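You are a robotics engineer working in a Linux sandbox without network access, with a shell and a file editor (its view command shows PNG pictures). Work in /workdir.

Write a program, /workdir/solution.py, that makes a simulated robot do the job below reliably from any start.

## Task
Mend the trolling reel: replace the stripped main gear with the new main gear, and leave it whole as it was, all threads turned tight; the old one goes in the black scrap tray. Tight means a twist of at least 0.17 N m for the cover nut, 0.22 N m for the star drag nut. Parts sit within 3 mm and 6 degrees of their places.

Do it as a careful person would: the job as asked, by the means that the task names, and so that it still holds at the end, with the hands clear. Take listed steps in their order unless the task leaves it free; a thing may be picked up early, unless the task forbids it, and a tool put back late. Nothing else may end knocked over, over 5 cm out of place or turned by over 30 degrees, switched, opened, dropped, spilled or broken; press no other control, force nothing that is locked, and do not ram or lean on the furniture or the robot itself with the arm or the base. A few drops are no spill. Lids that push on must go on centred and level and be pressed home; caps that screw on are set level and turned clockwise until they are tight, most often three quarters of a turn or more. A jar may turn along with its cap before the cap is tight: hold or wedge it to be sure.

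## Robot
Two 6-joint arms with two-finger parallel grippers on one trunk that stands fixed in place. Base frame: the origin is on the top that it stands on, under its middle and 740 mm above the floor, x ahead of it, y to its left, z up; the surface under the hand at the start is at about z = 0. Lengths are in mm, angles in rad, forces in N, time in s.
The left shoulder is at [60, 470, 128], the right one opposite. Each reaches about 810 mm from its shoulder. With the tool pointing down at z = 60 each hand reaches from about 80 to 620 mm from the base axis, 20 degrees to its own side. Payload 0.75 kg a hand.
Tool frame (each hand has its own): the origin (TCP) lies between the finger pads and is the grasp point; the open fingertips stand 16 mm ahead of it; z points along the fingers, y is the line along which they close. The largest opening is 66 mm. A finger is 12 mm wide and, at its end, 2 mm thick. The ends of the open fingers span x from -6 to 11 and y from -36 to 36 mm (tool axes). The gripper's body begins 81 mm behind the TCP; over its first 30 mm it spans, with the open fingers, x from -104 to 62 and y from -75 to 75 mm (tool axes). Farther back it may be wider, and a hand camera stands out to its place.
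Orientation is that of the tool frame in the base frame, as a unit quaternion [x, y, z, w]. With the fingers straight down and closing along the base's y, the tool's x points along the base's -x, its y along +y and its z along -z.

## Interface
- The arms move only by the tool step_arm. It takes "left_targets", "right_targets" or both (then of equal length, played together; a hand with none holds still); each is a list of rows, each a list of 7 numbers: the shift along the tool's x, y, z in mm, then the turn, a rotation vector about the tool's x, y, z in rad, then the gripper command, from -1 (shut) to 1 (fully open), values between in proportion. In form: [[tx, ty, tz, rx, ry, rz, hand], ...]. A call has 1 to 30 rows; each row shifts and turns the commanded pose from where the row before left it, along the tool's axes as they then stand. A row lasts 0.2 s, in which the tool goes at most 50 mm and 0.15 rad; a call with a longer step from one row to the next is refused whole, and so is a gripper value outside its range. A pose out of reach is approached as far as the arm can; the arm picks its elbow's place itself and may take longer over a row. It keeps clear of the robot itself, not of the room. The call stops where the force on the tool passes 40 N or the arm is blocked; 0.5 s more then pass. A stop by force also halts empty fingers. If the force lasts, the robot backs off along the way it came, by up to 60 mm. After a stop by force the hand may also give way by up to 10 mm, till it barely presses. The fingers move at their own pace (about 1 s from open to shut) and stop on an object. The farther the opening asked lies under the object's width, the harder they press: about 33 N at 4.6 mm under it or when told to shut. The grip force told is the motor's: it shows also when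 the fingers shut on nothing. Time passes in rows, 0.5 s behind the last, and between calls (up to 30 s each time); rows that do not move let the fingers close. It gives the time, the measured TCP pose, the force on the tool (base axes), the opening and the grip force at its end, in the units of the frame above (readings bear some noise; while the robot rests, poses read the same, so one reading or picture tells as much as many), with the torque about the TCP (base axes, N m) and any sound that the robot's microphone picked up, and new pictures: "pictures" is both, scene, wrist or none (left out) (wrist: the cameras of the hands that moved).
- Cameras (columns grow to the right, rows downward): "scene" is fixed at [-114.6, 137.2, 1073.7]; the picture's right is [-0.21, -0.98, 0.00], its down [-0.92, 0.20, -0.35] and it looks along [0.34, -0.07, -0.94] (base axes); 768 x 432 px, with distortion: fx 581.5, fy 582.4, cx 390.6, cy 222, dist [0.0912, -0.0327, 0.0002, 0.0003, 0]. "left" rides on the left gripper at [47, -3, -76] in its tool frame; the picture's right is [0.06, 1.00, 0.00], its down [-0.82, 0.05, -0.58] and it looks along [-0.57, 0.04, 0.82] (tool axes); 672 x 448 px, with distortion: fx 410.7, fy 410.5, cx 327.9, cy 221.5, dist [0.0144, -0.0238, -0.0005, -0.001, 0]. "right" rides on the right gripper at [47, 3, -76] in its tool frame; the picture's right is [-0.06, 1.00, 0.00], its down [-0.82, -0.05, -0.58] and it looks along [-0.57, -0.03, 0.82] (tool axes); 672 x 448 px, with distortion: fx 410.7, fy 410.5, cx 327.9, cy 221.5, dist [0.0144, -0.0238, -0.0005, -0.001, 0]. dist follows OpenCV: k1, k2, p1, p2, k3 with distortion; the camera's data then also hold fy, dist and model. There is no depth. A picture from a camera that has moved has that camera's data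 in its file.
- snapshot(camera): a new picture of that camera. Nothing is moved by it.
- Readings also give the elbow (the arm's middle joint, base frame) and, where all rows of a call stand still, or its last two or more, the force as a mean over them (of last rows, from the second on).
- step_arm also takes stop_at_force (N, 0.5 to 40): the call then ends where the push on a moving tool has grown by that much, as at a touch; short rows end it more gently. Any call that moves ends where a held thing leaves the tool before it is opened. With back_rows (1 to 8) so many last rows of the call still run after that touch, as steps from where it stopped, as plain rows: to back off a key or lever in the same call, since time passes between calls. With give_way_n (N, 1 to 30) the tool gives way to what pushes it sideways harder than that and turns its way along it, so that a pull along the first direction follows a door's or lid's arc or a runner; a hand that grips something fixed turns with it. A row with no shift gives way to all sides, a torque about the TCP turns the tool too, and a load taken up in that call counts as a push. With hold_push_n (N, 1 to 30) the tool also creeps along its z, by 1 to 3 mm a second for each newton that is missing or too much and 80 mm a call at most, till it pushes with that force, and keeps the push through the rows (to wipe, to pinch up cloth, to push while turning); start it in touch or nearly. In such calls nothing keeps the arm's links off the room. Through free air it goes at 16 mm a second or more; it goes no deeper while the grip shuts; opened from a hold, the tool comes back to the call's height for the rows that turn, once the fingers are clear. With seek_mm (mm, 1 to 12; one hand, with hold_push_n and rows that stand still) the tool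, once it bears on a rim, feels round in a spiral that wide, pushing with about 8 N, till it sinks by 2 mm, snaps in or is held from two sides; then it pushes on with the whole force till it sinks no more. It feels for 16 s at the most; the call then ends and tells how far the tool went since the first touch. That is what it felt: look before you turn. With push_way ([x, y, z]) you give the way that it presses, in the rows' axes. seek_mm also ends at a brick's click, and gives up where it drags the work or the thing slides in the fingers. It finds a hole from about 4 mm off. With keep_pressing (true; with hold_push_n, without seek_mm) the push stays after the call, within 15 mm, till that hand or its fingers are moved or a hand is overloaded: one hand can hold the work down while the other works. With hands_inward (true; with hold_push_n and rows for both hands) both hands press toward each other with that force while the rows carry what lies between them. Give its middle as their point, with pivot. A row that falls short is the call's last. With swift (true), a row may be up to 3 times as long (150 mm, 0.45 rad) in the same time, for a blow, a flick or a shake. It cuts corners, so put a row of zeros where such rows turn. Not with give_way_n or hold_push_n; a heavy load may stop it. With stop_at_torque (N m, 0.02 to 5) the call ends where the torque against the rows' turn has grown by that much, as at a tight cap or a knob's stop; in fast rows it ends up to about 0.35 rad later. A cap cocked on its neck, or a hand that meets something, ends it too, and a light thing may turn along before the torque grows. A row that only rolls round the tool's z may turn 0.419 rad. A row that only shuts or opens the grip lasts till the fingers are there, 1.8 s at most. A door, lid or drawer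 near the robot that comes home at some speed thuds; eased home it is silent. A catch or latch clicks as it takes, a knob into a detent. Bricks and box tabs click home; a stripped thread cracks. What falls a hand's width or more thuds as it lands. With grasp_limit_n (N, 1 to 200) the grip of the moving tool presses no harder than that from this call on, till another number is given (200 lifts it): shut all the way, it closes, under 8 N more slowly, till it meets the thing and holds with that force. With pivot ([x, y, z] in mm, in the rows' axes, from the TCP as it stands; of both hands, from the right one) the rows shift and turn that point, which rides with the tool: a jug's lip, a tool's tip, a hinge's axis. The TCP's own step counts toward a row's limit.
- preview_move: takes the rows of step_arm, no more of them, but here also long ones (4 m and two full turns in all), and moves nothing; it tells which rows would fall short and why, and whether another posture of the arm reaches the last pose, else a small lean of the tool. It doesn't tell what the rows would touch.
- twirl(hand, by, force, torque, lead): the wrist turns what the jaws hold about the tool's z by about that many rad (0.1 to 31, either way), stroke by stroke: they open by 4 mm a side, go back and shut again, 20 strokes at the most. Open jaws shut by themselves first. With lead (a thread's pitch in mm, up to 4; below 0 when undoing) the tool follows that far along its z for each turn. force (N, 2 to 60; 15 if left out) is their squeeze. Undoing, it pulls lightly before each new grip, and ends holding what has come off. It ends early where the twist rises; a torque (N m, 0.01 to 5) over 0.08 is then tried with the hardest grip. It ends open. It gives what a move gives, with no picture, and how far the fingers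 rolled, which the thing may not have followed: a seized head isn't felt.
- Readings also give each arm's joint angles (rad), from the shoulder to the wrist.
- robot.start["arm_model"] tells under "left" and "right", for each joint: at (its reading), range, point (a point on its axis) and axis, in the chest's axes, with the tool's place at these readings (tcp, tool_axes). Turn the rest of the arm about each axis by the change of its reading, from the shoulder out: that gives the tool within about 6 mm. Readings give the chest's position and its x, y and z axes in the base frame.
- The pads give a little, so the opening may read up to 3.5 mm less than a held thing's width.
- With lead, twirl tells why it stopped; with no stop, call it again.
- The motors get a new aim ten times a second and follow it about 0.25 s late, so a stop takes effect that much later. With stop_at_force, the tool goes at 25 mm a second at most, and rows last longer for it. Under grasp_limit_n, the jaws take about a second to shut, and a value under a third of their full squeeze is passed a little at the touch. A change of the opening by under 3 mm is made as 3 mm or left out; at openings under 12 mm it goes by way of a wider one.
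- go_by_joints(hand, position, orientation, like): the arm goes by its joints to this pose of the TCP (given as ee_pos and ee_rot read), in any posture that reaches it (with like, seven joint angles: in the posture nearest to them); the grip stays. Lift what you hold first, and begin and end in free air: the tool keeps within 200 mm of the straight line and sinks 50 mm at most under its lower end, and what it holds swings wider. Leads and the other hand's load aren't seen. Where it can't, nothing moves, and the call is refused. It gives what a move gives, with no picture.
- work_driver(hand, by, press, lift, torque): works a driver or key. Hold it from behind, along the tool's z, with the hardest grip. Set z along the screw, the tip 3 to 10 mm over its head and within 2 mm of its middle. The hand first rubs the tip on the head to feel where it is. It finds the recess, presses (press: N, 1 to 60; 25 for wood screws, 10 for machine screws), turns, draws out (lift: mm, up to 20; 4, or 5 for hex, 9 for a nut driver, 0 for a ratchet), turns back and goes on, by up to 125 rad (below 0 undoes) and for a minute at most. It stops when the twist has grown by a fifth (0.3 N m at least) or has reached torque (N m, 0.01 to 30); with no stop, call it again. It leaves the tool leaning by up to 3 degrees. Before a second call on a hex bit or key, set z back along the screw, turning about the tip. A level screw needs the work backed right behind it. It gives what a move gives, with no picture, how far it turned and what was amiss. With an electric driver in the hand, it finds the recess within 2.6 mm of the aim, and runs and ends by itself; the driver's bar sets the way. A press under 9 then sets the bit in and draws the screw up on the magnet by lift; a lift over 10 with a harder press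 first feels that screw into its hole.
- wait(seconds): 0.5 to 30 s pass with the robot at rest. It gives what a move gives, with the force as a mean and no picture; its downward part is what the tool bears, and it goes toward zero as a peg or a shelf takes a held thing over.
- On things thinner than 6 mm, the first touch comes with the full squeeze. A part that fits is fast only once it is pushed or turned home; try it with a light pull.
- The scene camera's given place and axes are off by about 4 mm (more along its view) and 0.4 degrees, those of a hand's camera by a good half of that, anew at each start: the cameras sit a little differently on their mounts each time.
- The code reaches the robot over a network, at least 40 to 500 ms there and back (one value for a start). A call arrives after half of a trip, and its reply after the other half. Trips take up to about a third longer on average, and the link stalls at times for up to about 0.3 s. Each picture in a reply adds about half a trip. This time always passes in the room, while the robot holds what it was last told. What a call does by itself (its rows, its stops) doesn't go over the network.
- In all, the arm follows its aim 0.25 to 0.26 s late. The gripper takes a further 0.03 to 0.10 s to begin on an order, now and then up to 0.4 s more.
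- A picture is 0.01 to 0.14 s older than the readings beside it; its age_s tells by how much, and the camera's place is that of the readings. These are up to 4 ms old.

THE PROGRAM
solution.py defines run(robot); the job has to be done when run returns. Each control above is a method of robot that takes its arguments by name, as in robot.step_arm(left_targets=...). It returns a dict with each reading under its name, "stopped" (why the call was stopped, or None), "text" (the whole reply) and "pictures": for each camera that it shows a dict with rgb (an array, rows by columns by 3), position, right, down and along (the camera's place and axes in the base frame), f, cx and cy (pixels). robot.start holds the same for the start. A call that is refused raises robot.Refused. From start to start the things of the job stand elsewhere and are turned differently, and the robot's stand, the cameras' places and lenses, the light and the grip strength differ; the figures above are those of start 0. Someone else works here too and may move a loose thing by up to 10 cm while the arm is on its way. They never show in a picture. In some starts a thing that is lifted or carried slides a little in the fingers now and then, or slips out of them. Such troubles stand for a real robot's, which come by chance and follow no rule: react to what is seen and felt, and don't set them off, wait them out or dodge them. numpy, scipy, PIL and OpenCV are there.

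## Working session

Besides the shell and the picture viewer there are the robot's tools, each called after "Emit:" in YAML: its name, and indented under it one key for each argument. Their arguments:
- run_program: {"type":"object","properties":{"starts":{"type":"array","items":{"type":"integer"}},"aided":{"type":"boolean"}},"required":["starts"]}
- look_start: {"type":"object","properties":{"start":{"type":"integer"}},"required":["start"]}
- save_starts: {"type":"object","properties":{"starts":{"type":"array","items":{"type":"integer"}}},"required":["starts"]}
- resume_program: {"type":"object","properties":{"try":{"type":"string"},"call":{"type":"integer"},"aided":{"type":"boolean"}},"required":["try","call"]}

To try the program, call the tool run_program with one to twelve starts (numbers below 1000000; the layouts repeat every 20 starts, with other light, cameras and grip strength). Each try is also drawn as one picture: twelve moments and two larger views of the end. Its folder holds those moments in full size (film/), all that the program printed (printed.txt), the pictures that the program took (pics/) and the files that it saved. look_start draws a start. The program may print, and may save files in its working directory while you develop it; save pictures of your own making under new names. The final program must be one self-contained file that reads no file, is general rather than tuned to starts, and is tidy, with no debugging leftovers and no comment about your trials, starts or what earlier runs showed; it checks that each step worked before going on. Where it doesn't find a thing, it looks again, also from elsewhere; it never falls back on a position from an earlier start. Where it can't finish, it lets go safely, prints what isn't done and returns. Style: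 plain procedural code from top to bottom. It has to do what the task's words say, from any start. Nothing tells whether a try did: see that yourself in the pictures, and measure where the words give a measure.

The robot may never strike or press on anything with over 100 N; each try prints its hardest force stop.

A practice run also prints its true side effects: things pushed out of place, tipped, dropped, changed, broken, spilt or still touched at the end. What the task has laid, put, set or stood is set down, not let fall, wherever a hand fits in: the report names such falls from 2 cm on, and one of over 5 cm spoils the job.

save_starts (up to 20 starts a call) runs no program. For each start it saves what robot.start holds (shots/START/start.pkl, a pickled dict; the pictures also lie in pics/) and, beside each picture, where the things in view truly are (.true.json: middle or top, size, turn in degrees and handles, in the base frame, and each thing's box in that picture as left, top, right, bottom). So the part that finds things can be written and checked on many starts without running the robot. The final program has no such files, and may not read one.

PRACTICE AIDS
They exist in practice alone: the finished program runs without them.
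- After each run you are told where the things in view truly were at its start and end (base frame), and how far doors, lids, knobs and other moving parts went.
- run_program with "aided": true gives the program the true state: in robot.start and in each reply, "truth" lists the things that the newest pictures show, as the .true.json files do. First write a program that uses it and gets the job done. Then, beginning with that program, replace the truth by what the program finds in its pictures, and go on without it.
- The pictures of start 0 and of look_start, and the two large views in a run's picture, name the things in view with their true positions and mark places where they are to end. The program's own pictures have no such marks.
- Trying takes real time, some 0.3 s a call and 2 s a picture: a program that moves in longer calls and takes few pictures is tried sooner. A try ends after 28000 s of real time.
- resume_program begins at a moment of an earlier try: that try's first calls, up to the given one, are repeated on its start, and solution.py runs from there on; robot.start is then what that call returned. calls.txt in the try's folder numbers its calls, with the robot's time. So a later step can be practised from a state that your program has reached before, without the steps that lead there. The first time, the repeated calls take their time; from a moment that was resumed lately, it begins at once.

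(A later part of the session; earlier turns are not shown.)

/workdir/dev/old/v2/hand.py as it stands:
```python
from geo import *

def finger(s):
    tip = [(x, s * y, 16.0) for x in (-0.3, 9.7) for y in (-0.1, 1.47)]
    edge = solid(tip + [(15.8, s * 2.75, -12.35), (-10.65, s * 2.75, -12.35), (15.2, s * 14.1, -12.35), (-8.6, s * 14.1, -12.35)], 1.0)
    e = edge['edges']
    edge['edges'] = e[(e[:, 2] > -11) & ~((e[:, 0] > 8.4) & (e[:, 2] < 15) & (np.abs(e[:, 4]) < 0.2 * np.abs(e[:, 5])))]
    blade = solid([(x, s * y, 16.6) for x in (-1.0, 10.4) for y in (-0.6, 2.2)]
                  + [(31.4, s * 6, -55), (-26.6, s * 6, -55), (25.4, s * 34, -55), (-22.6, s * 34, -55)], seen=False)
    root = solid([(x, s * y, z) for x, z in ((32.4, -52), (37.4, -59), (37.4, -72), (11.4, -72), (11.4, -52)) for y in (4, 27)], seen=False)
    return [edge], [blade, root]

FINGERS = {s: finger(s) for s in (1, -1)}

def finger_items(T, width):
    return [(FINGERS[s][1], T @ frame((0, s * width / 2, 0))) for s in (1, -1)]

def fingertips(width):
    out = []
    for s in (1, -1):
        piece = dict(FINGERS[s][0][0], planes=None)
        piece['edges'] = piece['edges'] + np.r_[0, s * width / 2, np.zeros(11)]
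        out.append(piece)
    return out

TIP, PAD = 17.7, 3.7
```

View /workdir/v/a.png

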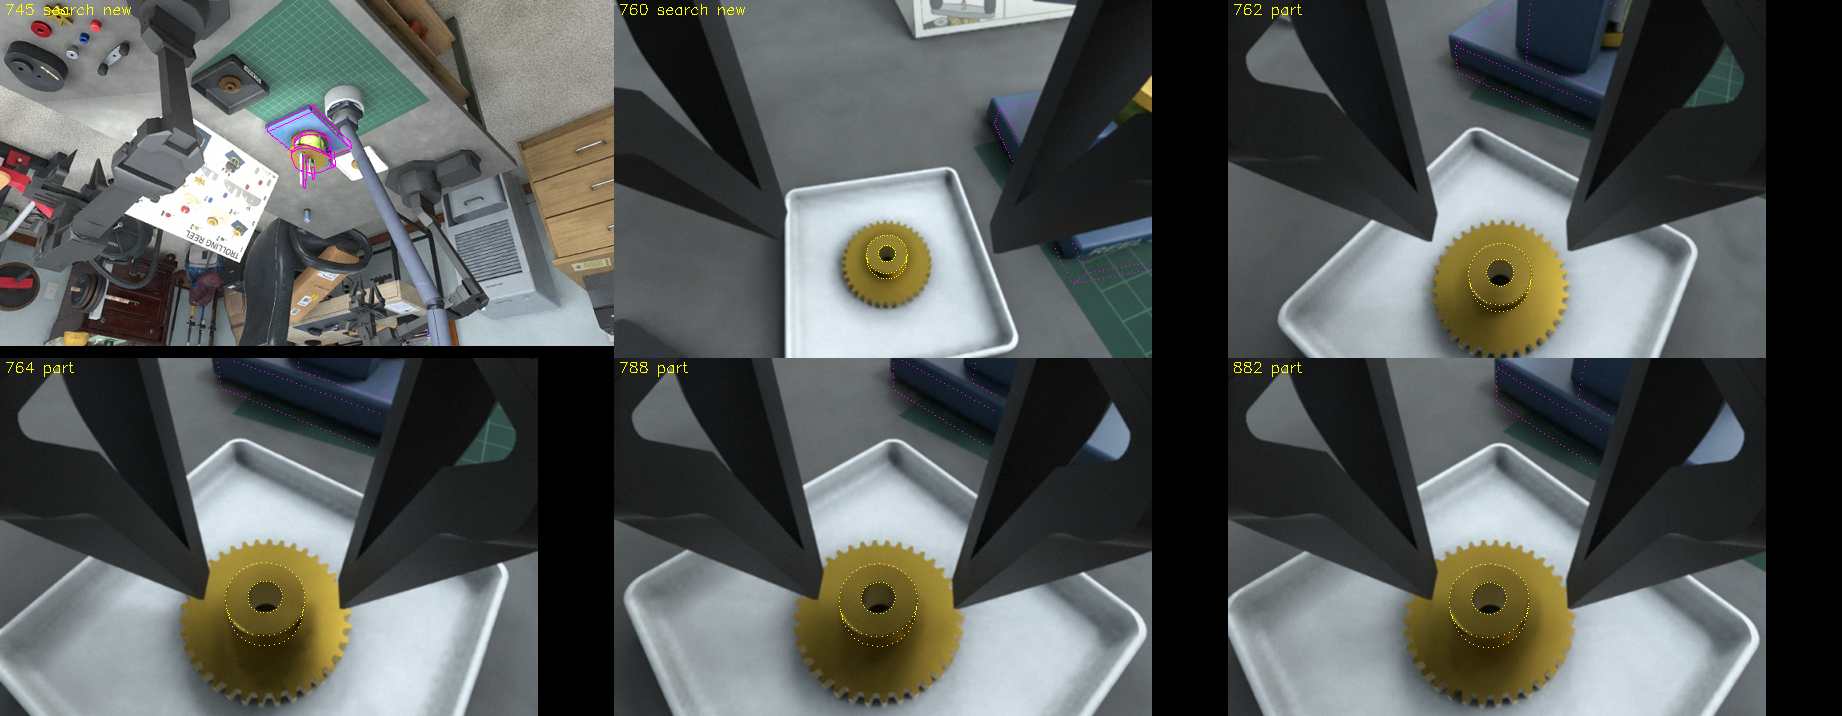

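```bash
cd /workdir/dev; wc -l *.py | tail -40; cat hand.py
```

```text
    17 mont.py
     2 only2.py
    22 p1.py
    28 p2.py
     9 p3.py
   139 parts.py
   191 plan.py
     8 real.py
    12 rs.py
    29 s1.py
    15 s2.py
    19 s3.py
    14 s4.py
    10 s5.py
    20 s6.py
    32 s7.py
    12 s8.py
     7 s9.py
     1 sab.py
    17 sab2.py
   214 see.py
    11 st1.py
    26 t1.py
    15 t10.py
    14 t2.py
     5 t3.py
    31 t4.py
    10 t5.py
    15 t6.py
    18 t7.py
     9 t8.py
     9 t9.py
    36 util.py
    24 vw.py
   330 work.py
    14 y1.py
    59 y2.py
    13 y3.py
    15 y4.py
  3252 total
from geo import *


# ---------------------------------------------------------------- the hand and the robot's body

OPEN = 66.0
TIP, PAD = 17.7, 3.7  # the middle of the fingertips lies at x = PAD, z = TIP in the tool's frame
DOWN = np.diag([-1.0, 1, -1, 1])


def down(p, heading):
    """The tool at p with the fingers straight down and its camera looking toward heading."""
    return frame(p, heading) @ DOWN


def heading_of(T):
    return np.arctan2(-T[0, 1], T[1, 1])


def lean_of(T):
    return np.arccos(np.clip(-T[2, 2], -1, 1))


def fingertip(side, width):
    """The edges of a finger's end that the hand's camera sees. side: 1 or -1."""
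    end = [(x, y, 16.0) for x in (-0.3, 9.7) for y in (-0.1, 1.47)]
    waist = [(x, y, -12.35) for x, y in ((15.8, 2.75), (-10.65, 2.75), (15.2, 14.1), (-8.6, 14.1))]
    piece = solid([(x, side * (y + width / 2), z) for x, y, z in end + waist], 1.0)
    e = piece['edges']
    faint = (e[:, 0] > 8.4) & (e[:, 2] < 15) & (np.abs(e[:, 4]) < 0.2 * np.abs(e[:, 5]))
    return dict(piece, planes=None, edges=e[(e[:, 2] > -11) & ~faint])


def finger(side):
    """The room that a shut finger takes."""
    end = [(x, y, 16.6) for x in (-1.0, 10.4) for y in (-0.6, 2.2)]
    blade = end + [(x, y, -55) for x, y in ((31.4, 6), (-26.6, 6), (25.4, 34), (-22.6, 34))]
    root = [(x, y, z) for x, z in ((32.4, -52), (37.4, -59), (37.4, -72), (11.4, -72), (11.4, -52)) for y in (4, 27)]
    return [solid(np.multiply(points, (1, side, 1)), seen=False) for points in (blade, root)]


FINGERS = {side: finger(side) for side in (1, -1)}
HOUSING = [box(-108, 66, -79, 79, -245, -77, seen=False), box(30, 66, -25, 25, -81, -66, seen=False)]
MAST = [lathe([(50, 0), (50, 60)], seen=False), lathe([(28, 60), (28, 600)], seen=False)]
BEHIND_MAST = [box(-400, 0, -30, 30, 0, 600, seen=False)]
UNDER_SHOULDER = [lathe([(100, -128), (100, 72)], seen=False), box(-200, 0, -60, 60, -128, -50, seen=False)]


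def fingers_at(T, width):
    return [(FINGERS[side], T @ frame((0, side * width / 2, 0))) for side in (1, -1)]
```

```bash
cd /workdir/dev; cat plan.py
```

```text
from see import *


# ---------------------------------------------------------------- choosing ways, grips and places

LEANS = np.radians([-35, 49])  # how far the hand can lean when it grips; above 0 with its camera on the low side
UPRIGHT, ON_SIDE, UPSIDE_DOWN = range(3)


def overhang(arm):
    """How far the fingers, or what they hold, reach below the TCP."""
    T = wanted(arm)
    return max(TIP, T[2, 3] - bounds(SHAPES[arm['held']], T @ arm['hold'])[0][2]) if arm['held'] else TIP


def over_table(arm):
    """The height at which the TCP passes over what lies on the table."""
    return 65 + overhang(arm)


def over_reel(job, arm):
    """The height at which the TCP passes over the reel."""
    return (218 if 'crank' in job['on'] else 205) + overhang(arm)


def by_reel(arm, points, lean=0.0):
    room = (200 if arm['held'] == 'cover' else 165) + 150 * np.sin(lean)
    return norm(points[..., :2] - arm['reel'][:2, 3], axis=-1) < room


def above(job, arm, T):
    """T, raised to where the hand is free to move and turn."""
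    z = over_reel(job, arm) if by_reel(arm, T[:3, 3], lean_of(T)) else over_table(arm)
    return raised(T, max(0, z + 20 * (lean_of(T) > 0.2) - T[2, 3]))


def travel(robot, job, arm, T):
    """Goes to T, as low as the things on the way allow, and upright between the two ends."""
    if lean_of(wanted(arm)) > 0.2:
        rise_to(robot, arm, above(job, arm, wanted(arm))[2, 3])
        move(robot, arm, down(wanted(arm)[:3, 3], heading_of(wanted(arm))))
    end = above(job, arm, T)
    path = np.linspace(wanted(arm)[:3, 3], end[:3, 3], 41)
    near = by_reel(arm, path)
    if norm((path[-1] - path[0])[:2]) > 25 or lean_of(T) > 0.2:
        rise_to(robot, arm, over_table(arm))
        if near.any() and not near[0] and path[0, 2] < over_reel(job, arm):
            move(robot, arm, down((*path[near][0, :2], over_reel(job, arm)), heading_of(T)))
        if near.any():
            rise_to(robot, arm, over_reel(job, arm))
        if near.any() and not near[-1]:
            move(robot, arm, down((*path[near][-1, :2], wanted(arm)[2, 3]), heading_of(T)))
        if lean_of(T) > 0.2:
            move(robot, arm, down(end[:3, 3], heading_of(T)))
        if end[2, 3] > T[2, 3] + 4:
            move(robot, arm, end)
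    move(robot, arm, T)


def go_home(robot, arm):
    home = down((300, arm['shoulder'][1], 300), 0)
    if np.abs(gap(wanted(arm), home)).max() > 1:
        rise_to(robot, arm, CLEAR)
        move(robot, arm, home)


def has_room(job, arm, T, width, margin, without=None):
    """Whether the hand, open that far and with what it holds, can come to T from above and from behind."""
    def hits(P):
        load = [(SHAPES[arm['held']], raised(P, 2) @ arm['hold'])] if arm['held'] else []
        return collide(fingers_at(P, width) + [(HOUSING, P)] + load, obstacles, margin)

    obstacles, back = things(job, arm, without) + job['fixed'] + job['barred'], backed(T, 55)
    if hits(T) or posture(arm, T) is None or posture(arm, back) is None:
        return False
    top = within_reach(arm, above(job, arm, back), 45 if lean_of(T) > 0.2 else 120)
    if top is None:
        return False
    way = line(T, back, 20) + line(back, top, 30) + (line(T, above(job, arm, T), 30) if arm['held'] else [])
    return not any(hits(P) for P in way)


def grasp(name):
    """The tool's pose in the frame of a part that it holds from straight above."""
    return down((0, 0, PARTS[name]['tips']), np.pi + PARTS[name]['turn']) @ frame((-PAD, 0, -TIP))


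def slanted_grips(P, pinches, sway):
    """Grips at the pinches of a part at P that the hand can lean to, with its fingers out of level by an amount in the
    range sway. Those come first from which the part is most easily stood up."""
    for pitch in sorted(np.radians(np.arange(-180, 180, 4)), key=lambda a: max(-a / LEANS)):
        leaned = twist([0, 0, 0, 0, pitch, 0]) @ frame((-PAD, 0, 4.5 - TIP))
        for pinch, width in pinches:
            G = pinch @ leaned
            slant, cant, dip = P[2] @ G[:, :3]
            if dip < -0.55 and sway[0] <= abs(cant) < sway[1] and np.sin(LEANS[0]) <= -slant <= np.sin(LEANS[1]):
                yield P, G, width, False


def grips(arm, name, P):
    """Ways to grip a part that lies at P, the best first: its pose, the tool's pose in its frame, the width,
    and whether that is the straight grip."""
    part = PARTS[name]
    if P[2, 2] > 0.999:
        best = bearing(arm, P[:3, 3]) - heading_of(P @ grasp(name))
        turns = np.arange(0, TURN - 0.01, part['period']) if part['period'] else best + np.arange(24) * TURN / 24
        for turn in sorted(turns, key=lambda a: abs(wrap(a - best))):
            yield P @ frame(yaw=turn), grasp(name), part['width'], True
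    yield from slanted_grips(P, part['pinches'], (0, 0.22))
    yield from slanted_grips(P, part['pinches'], (0.22, 0.65))
    yield from slanted_grips(P, part['faces'], (0, 0.4))


def can_close(job, arm, name, P, T, width, opening):
    """Whether the open hand at T clears a part at P and what that lies on, and meets nothing else on closing."""
    hand = fingers_at(T, opening) + [(HOUSING, T)]
    closing = [item for w in np.arange(width, opening, 8) for item in fingers_at(T, w)]
    return (min(bounds(*item)[0][2] for item in hand) > bounds(SHAPES[name], P)[0][2] + 0.5
            and not collide(hand, [(HOLLOW_SHAPES[name], P)], 0.5) and not collide(closing, things(job, arm, name), -1))


def choose_grip(job, arm, name):
    """The first of the grips that has not failed and for which there is room, if need be with little to spare,
    or None."""
    part, least = PARTS[name], 13 if name == 'star' else 5
    for spare, margin in ((part['opening'] - part['width'], 2), (least + 4, 0), (least, -1)):
        for P, G, width, straight in grips(arm, name, job['lying'][name]):
            T, opening = P @ G, min(OPEN, width + spare)
            if (all(distance(T, other) > 8 for other in job['failed'])
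                    and can_close(job, arm, name, P, T, width, opening)
                    and has_room(job, arm, T, opening, margin, name)):
                return dict(P=P, G=G, width=width, opening=opening, straight=straight)
    return None


def best_rest(name, hold):
    """The best way (UPRIGHT, ON_SIDE, UPSIDE_DOWN) to set down a part so held, and how the tool is turned for it."""
    leaned = [DOWN @ twist([0, 0, 0, 0, -lean, 0]) for lean in np.radians(np.arange(-45, 63))]
    leaned = [T for T in leaned if bounds(HOUSING, T)[0][2] > bounds(SHAPES[name], T @ hold)[0][2] + 8]
    tilts = np.arccos(np.clip([(T @ hold)[2, 2] for T in leaned], -1, 1))
    on_side = 1.37 if name in ('old', 'new') else np.pi / 2  # a gear on its rim tends to fall toward its hub
    for rest, tilt in ((UPRIGHT, 0), (ON_SIDE, on_side), (UPSIDE_DOWN, np.pi)):
        k = np.argmin(np.abs(tilts - tilt) + [0.1 * lean_of(T) for T in leaned])
        if abs(tilts[k] - tilt) < 0.24:
            break
    if name == 'crank' and rest == UPSIDE_DOWN:  # set down on the edges of its knobs, it rolls onto its side
        return ON_SIDE, leaned[k] @ twist([0, 0, 0, 0.85, 0, 0])
    return rest, leaned[k]


def placing(arm, T, spot):
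    """The tool, turned like T, where the part that it holds rests with its middle over spot."""
    low, high = bounds(SHAPES[arm['held']], T @ arm['hold'])
    return frame(spot - (*(low + high)[:2] / 2, low[2])) @ T


def settled(name, P):
    """The pose into which a part that is let go at P tips."""
    tilt, way = np.arccos(np.clip(P[2, 2], -1, 1)), np.arctan2(P[1, 2], P[0, 2])
    rest = min(np.radians(list(RESTS[name])), key=lambda a: abs(a - tilt))
    Q = frame(yaw=way) @ twist([0, 0, 0, 0, rest - tilt, 0]) @ frame(yaw=-way) @ P
    (low, high), (new_low, new_high) = bounds(SHAPES[name], P), bounds(SHAPES[name], Q)
    return frame((*(low + high - new_low - new_high)[:2] / 2, low[2] - new_low[2])) @ Q


def choose_place(job, arm, spot, reach, margin):
    """The tool's pose and the free place, within reach of spot, at which to set the held part down. That is upright if
    the grip allows it, and else so that the right hand can take it again and turn it further."""
    def goes_on(P):
        grip = choose_grip(dict(job, lying={**job['lying'], name: P}), dict(right, held=None), name)
        return grip and (grip['straight'] or best_rest(name, inv(grip['G']))[0] < rest)

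    name, right = arm['held'], job['right']
    rest, leaned = best_rest(name, arm['hold'])
    held = leaned @ arm['hold']
    for p in spot + sorted(grid(reach, 15 if rest == UPRIGHT else 30), key=norm):
        if abs(p[1]) > 660 or not 190 < radius(right, p) < 570:
            continue
        if rest == ON_SIDE:
            yaws = bearing(right, p) - np.arctan2(held[1, 2], held[0, 2]) + np.array([1.6, -1.6, 1.2, -1.2])
        else:
            best = bearing(arm, p) - (heading_of(held @ grasp(name)) if name == 'cover' else 0)
            yaws = best + 0.2 * np.array(sorted(range(-10, 11), key=abs))
        for yaw in yaws:
            T = placing(arm, frame(yaw=yaw) @ leaned, p)
            if has_room(job, arm, T, arm['opening'], margin):
                if goes_on(settled(name, T @ arm['hold'])):
                    return T, p
                if rest != ON_SIDE:
                    break
    raise Trouble('there is no room to set the %s down' % TITLES[name])
```

```bash
cd /workdir/dev; cat work.py
```

```text
from find import *


# ---------------------------------------------------------------- picking up and setting down

def shut_on(robot, arm, name, P, G, width):
    """Closes the grip G on the part that is at P, where it is that wide. Gives its pose in the tool's frame."""
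    set_grip(robot, arm, 0)
    state('grip ' + name, arm)  #D
    if not -4 < arm['width'] - width < (11 if name == 'star' else 4):
        raise Trouble('the fingers have missed the ' + TITLES[name])
    hold = inv(true_pose(arm)) @ P
    hold[1, 3] -= apply(hold @ G, (PAD, 0, TIP - 4.5))[1]  # the fingers have centred it
    arm['span'] = min(width, arm['width'])
    anchor(robot, arm)
    return hold


def open_up(robot, arm):
    anchor(robot, arm)
    arm['held'] = None
    set_grip(robot, arm, max(arm['grip'], arm['opening']))


def pick_up(robot, job, arm, name):
    """Picks up a part that lies about. Tells whether it is held from straight above."""
    lying = job['lying']
    for _ in range(3):
        grip = choose_grip(job, arm, name)
        if grip is None:
            job['last'][name] = lying.pop(name)[:3, 3]
            raise Trouble('the hand has no room to take the ' + TITLES[name])
        lying[name], G = grip['P'], grip['G']
        dbg('GRIP', arm['side'], name, grip['straight'], 'lean', np.degrees(np.arcsin(-(grip['P'] @ G)[2, 0])).round(), grip['opening'])  #D
        arm['grip'] = arm['opening'] = grip['opening']
        travel(robot, job, arm, backed(lying[name] @ G, 55))
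        if see_lying(robot, job, arm, name, 30) < 9:
            break
    move(robot, arm, backed(lying[name] @ G, 22), 1.5, 15)
    if see_lying(robot, job, arm, name, 6) > 30:
        raise Trouble('the %s lies otherwise than it seemed' % TITLES[name])
    job['failed'].append(lying[name] @ G)  # until it has proved good
    move(robot, arm, lying[name] @ G, 0.9, 6)
    arm['hold'], arm['held'] = shut_on(robot, arm, name, lying[name], G, grip['width']), name
    del lying[name], job['failed'][-1]
    rise(robot, arm, 4, 2)
    move(robot, arm, backed(wanted(arm), 20 if grip['straight'] else 50), pace=6)
    return grip['straight']


def set_down(robot, job, arm, T, spot):
    """Lowers the held part onto spot with the hand turned like T, feeling for the table, and lets go of it there."""
    name, height = arm['held'], 36
    travel(robot, job, arm, raised(T, 40))
    see_held(robot, arm)
    move(robot, arm, raised(placing(arm, T, spot), height), 3)
    while height > -14 and not step_down(robot, arm, 7 if height > 13 else 2.5):
        height = bounds(SHAPES[name], true_pose(arm) @ arm['hold'])[0][2] - spot[2]
    dbg('set', name, round(height, 1))  #D
    if not -14 < height < 13:
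        job['barred'].append(([lathe([(15, 0), (15, 30)], seen=False)], frame(spot)))
        raise Trouble('the %s does not come to rest on the table' % TITLES[name])
    job['lying'][name] = settled(name, true_pose(arm) @ arm['hold'])
    open_up(robot, arm)
    move(robot, arm, backed(wanted(arm), 45), pace=10)
    see_lying(robot, job, arm, name, 15)


def lay_aside(robot, job, arm):
    """Sets the held part down on a free place. The left hand takes it to where the right one reaches."""
    if arm is job['left']:
        spot = np.array([apply(arm['reel'], (-30, 0, 0))[0] + 130, 0, 0])
    elif best_rest(arm['held'], arm['hold'])[0] == UPRIGHT:
        spot = PARTS[arm['held']]['spot']
    else:
        spot = TURNING_SPOT
    set_down(robot, job, arm, *choose_place(job, arm, spot, 240, 7))


# ---------------------------------------------------------------- taking parts off the reel

STAR_PLAY = 41.0  # the opening at which the fingers drive the star without squeezing it
WRIST_SWING = 2.7  # how far the wrist may roll to either side
NUT_SWING = 0.9  # and how far the hand may turn round the cover nut, beside the main shaft


def wrist_for(arm, name, P):
    """The wrist's angle with the hand round a part that is at P on the reel."""
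    return wrap(bearing(arm, apply(arm['reel'], P[:3, 3])) - heading_of(arm['reel'] @ P @ grasp(name)))


def wound_back(arm, name, P, way):
    """The pose P of a nut on the reel, turned to one that looks the same and at which a stroke begins.
    way: 1 to do the nut up, -1 to undo it."""
    if name == 'nut':
        return frame(P[:3, 3], way * NUT_SWING)
    notch = PARTS[name]['period']
    return P @ frame(yaw=way * notch * np.floor((WRIST_SWING + way * wrist_for(arm, name, P)) / notch))


def stroke(arm, name, way):
    """How far the hand, wound back, can turn a nut clockwise."""
    return way * 2 * NUT_SWING if name == 'nut' else way * WRIST_SWING - arm['goal'][5]


def reach_for(robot, job, arm, name):
    """Brings the open fingers round a part that is on the reel."""
    def goal():
        seated(job, name)
        if PARTS[name]['tight']:
            job['on'][name] = wound_back(arm, name, job['on'][name], -1)
        return arm['reel'] @ job['on'][name] @ grasp(name)

    arm['grip'] = OPEN
    travel(robot, job, arm, raised(goal(), max(22, 226 - goal()[2, 3])))
    check_on_shaft(robot, job, arm, name)
    arm['grip'] = arm['opening'] = PARTS[name]['opening']
    move(robot, arm, raised(goal(), 16), 1.5, 20)
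    see_reel(robot, job, arm, name)
    move(robot, arm, goal(), 1.0, 5)
    state('at ' + name, arm)  #D


def engage(robot, job, arm, name, firm=True):
    """Closes on a part that is on the reel; on the star with some play, unless it must be held firmly.
    Gives its pose in the tool's frame."""
    P = arm['reel'] @ job['on'][name]
    if firm or name != 'star':
        return shut_on(robot, arm, name, P, grasp(name), PARTS[name]['width'])
    set_grip(robot, arm, STAR_PLAY)
    return inv(wanted(arm)) @ P


def draw_off(robot, job, arm, name, hold):
    """Lifts a gripped part off its shaft."""
    arm['held'], arm['hold'] = name, hold
    del job['on'][name]
    rise(robot, arm, 14, 3)
    state('drawn', arm)  #D
    rise_to(robot, arm, over_reel(job, arm), 8)
    see_held(robot, arm)


def pull_off(robot, job, arm, name):
    reach_for(robot, job, arm, name)
    draw_off(robot, job, arm, name, engage(robot, job, arm, name))


def regrip(robot, job, arm, name, by, way, sight):
    """Lets go of a nut that has turned clockwise by that much and goes back for the next stroke, with a look at the
    nut if sight."""
    on, lowest = job['on'], PARTS[name]['seat'][2, 3]
    on[name] = wound_back(arm, name, on[name] @ on_thread(by), way)
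    on[name][2, 3] = np.clip(on[name][2, 3], lowest, lowest + THREAD)
    set_grip(robot, arm, PARTS[name]['opening'])
    roll(robot, arm, wrist_for(arm, name, on[name]) - arm['goal'][5])
    if sight:
        check_on_shaft(robot, job, arm, name)
        on[name] = wound_back(arm, name, on[name], way)
    move(robot, arm, arm['reel'] @ on[name] @ grasp(name), 1.3)


def unscrew(robot, job, arm, name):
    """Turns a nut off its thread, pulling lightly over the last turn, and lifts it off once it comes free."""
    reach_for(robot, job, arm, name)
    to_go = (PARTS[name]['seat'][2, 3] + THREAD - job['on'][name][2, 3]) / PITCH * TURN
    for n in range(45):
        pull = to_go < 1
        hold = engage(robot, job, arm, name, pull)
        z, wrist = arm['read'][2, 3], arm['q'][5]
        if pull:
            screw(robot, arm, hold, -1.6, 3, stop_at_torque=0.9, hold_push_n=2, push_way=[0, 0, -1])
            anchor(robot, arm)
        else:
            screw(robot, arm, hold, stroke(arm, name, -1), stop_at_torque=0.9)
        by = arm['q'][5] - wrist
        to_go += by
        state('roll %.2f' % (to_go / TURN), arm)  #D
        if pull and arm['read'][2, 3] > z + 4 - PITCH * by / TURN:
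            draw_off(robot, job, arm, name, hold)
            return
        if to_go < -3 * TURN:
            break
        regrip(robot, job, arm, name, by, -1, name == 'star' or n % 3 == 2)
    raise Trouble('the %s does not come off' % TITLES[name])


def fetch(robot, job, name):
    """Gets a part into the right hand, held from straight above, wherever and however it is."""
    right = job['right']
    for _ in range(6):
        if name not in job['on'] and name not in job['lying']:
            locate(robot, job, name)
        if name in job['on']:
            take_turn(robot, job, right)
            (unscrew if PARTS[name]['tight'] else pull_off)(robot, job, right, name)
            return
        nearer = arm_for(job, job['lying'][name][:3, 3])
        arm = next((hand for hand in (nearer, other_arm(job, nearer)) if choose_grip(job, hand, name)), nearer)
        take_turn(robot, job, arm)
        if pick_up(robot, job, arm, name) and arm is right:
            return
        lay_aside(robot, job, arm)
    raise Trouble('the %s can not be stood up' % TITLES[name])


# ---------------------------------------------------------------- putting parts on the reel

def seek(robot, arm):
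    """Lets the held part feel round on what it has caught on."""
    anchor(robot, arm)
    play(robot, arm, [arm['aim']] * 3, hold_push_n=4, seek_mm=3)
    state('SEEK', arm)  #D
    anchor(robot, arm)


def slide_on(robot, job, arm, rest):
    """Threads the held part on its shaft and lowers it until it bears, at about the pose rest on the reel."""
    def goal(z):
        return arm['reel'] @ raised(rest, z - stop) @ inv(arm['hold'])

    def height():
        return (inv(arm['reel']) @ true_pose(arm) @ arm['hold'])[2, 3]

    name, stop = arm['held'], rest[2, 3]
    tip = shaft_top(name) - (38 if name == 'cover' else 0)  # the part's height when its hole meets the shaft
    travel(robot, job, arm, raised(goal(0), over_reel(job, arm) + 8 - goal(0)[2, 3]))
    for _ in range(3):
        move(robot, arm, goal(tip + 14), 1.5, 10)
        see_held(robot, arm)
        if name not in ('new', 'cover') and not see_reel(robot, job, arm, moved=1.0):  # these two hide the reel
            raise Trouble('the reel is not where it was')
        move(robot, arm, goal(tip + 3), 0.6, 3)
        state('over tip', arm)  #D
        for _ in range(4):
            while not step_down(robot, arm, 2 if height() > tip - 3 else 7 if height() > stop + 12 else 2.5):
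                if height() < stop - 9:
                    raise Trouble('the %s has passed its shaft' % TITLES[name])
            if height() > stop + 2.5:
                see_held(robot, arm)
            dbg('rests', name, round(height() - stop, 1))  #D
            if height() < stop + 2.5:
                return
            seek(robot, arm)
        if height() < tip - 4:
            return
        rise(robot, arm, 10, 4)
    raise Trouble('the %s does not go on' % TITLES[name])


def leave(robot, job, arm, name):
    """Opens the fingers, draws back and checks that the part sits in its place."""
    open_up(robot, arm)
    rise(robot, arm, 20, 6)
    rise_to(robot, arm, 226, 15)
    set_grip(robot, arm, OPEN)
    check_on_shaft(robot, job, arm, name)
    if not seated(job, name):
        raise Trouble('the %s is not down in its place' % TITLES[name])
    if name == 'crank' and abs(wrap(yaw_of(job['on'][name]), np.pi)) > 0.06:
        raise Trouble('the crank sits askew')


def press_home(robot, arm):
    for _ in range(12):
        if arm['snapped'] or not follow(robot, arm, [raised(wanted(arm), -2)]):
            break
        state('press', arm)  #D


def put_on(robot, job, arm, name):
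    """Slides a part onto its shaft. The cap is pressed on until it snaps."""
    seat, arm['snapped'] = PARTS[name]['seat'], False
    slide_on(robot, job, arm, raised(seat, 1 if name == 'cap' else 0))
    if name == 'cap':
        press_home(robot, arm)
    job['on'][name] = seat
    leave(robot, job, arm, name)
    if name == 'cap' and not arm['snapped']:
        raise Trouble('the crank cap has not snapped home')


def tighten(robot, arm, hold, aim, running):
    """Turns on in small steps until the twist beyond the running one reaches aim, or the pads slip.
    Gives the twist reached."""
    twists = []
    for _ in range(12):
        screw(robot, arm, hold, 0.05)
        state('tight', arm)  #D
        twists.append(arm['torque'][2] - running)
        if sum(t > aim for t in twists) == 2:
            break
    return sorted(twists)[-2]


def screw_on(robot, job, arm, name):
    """Sets a nut on its thread, runs it down until the twist rises, and tightens it."""
    def starting():
        return job['on'][name][2, 3] > seat[2, 3] + THREAD - 1

    seat, (needed, aim) = PARTS[name]['seat'], PARTS[name]['tight']
    start = wound_back(arm, name, raised(seat, THREAD), 1)
    slide_on(robot, job, arm, start)
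    job['on'][name], hold, arm['held'] = start, arm['hold'], None
    anchor(robot, arm)
    turned, running, reached, snug = 0.0, [], [], False
    for n in range(45):
        wrist, push = arm['q'][5], dict(hold_push_n=2) if starting() else {}
        if snug:
            reached.append(tighten(robot, arm, hold, aim, np.median(running or [0.05])))
            snug = reached[-1] > 0.1
        elif screw(robot, arm, hold, stroke(arm, name, 1), stop_at_torque=0.15, **push):
            running.append(arm['torque'][2])
        else:
            snug = True
        if push:
            anchor(robot, arm)
        by = arm['q'][5] - wrist
        turned += by
        state('roll %.2f %s' % (turned / TURN, np.round(reached, 2)), arm)  #D
        tight = snug and reached and (reached[-1] > 0.85 * aim or sum(t > 0.1 for t in reached) == 3)
        if tight or turned > 12 * TURN:
            break
        regrip(robot, job, arm, name, by, 1, snug or name == 'star' or n % 3 == 2)
        hold = engage(robot, job, arm, name, snug or starting())
    job['on'][name] = job['on'][name] @ frame(yaw=-by)
    leave(robot, job, arm, name)
    dbg('TIGHT', name, np.round(reached, 2), round(turned / TURN, 2))  #D
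    if max(reached, default=0) < needed or turned < 4 * TURN:
        raise Trouble('the %s is not tight' % TITLES[name])
```

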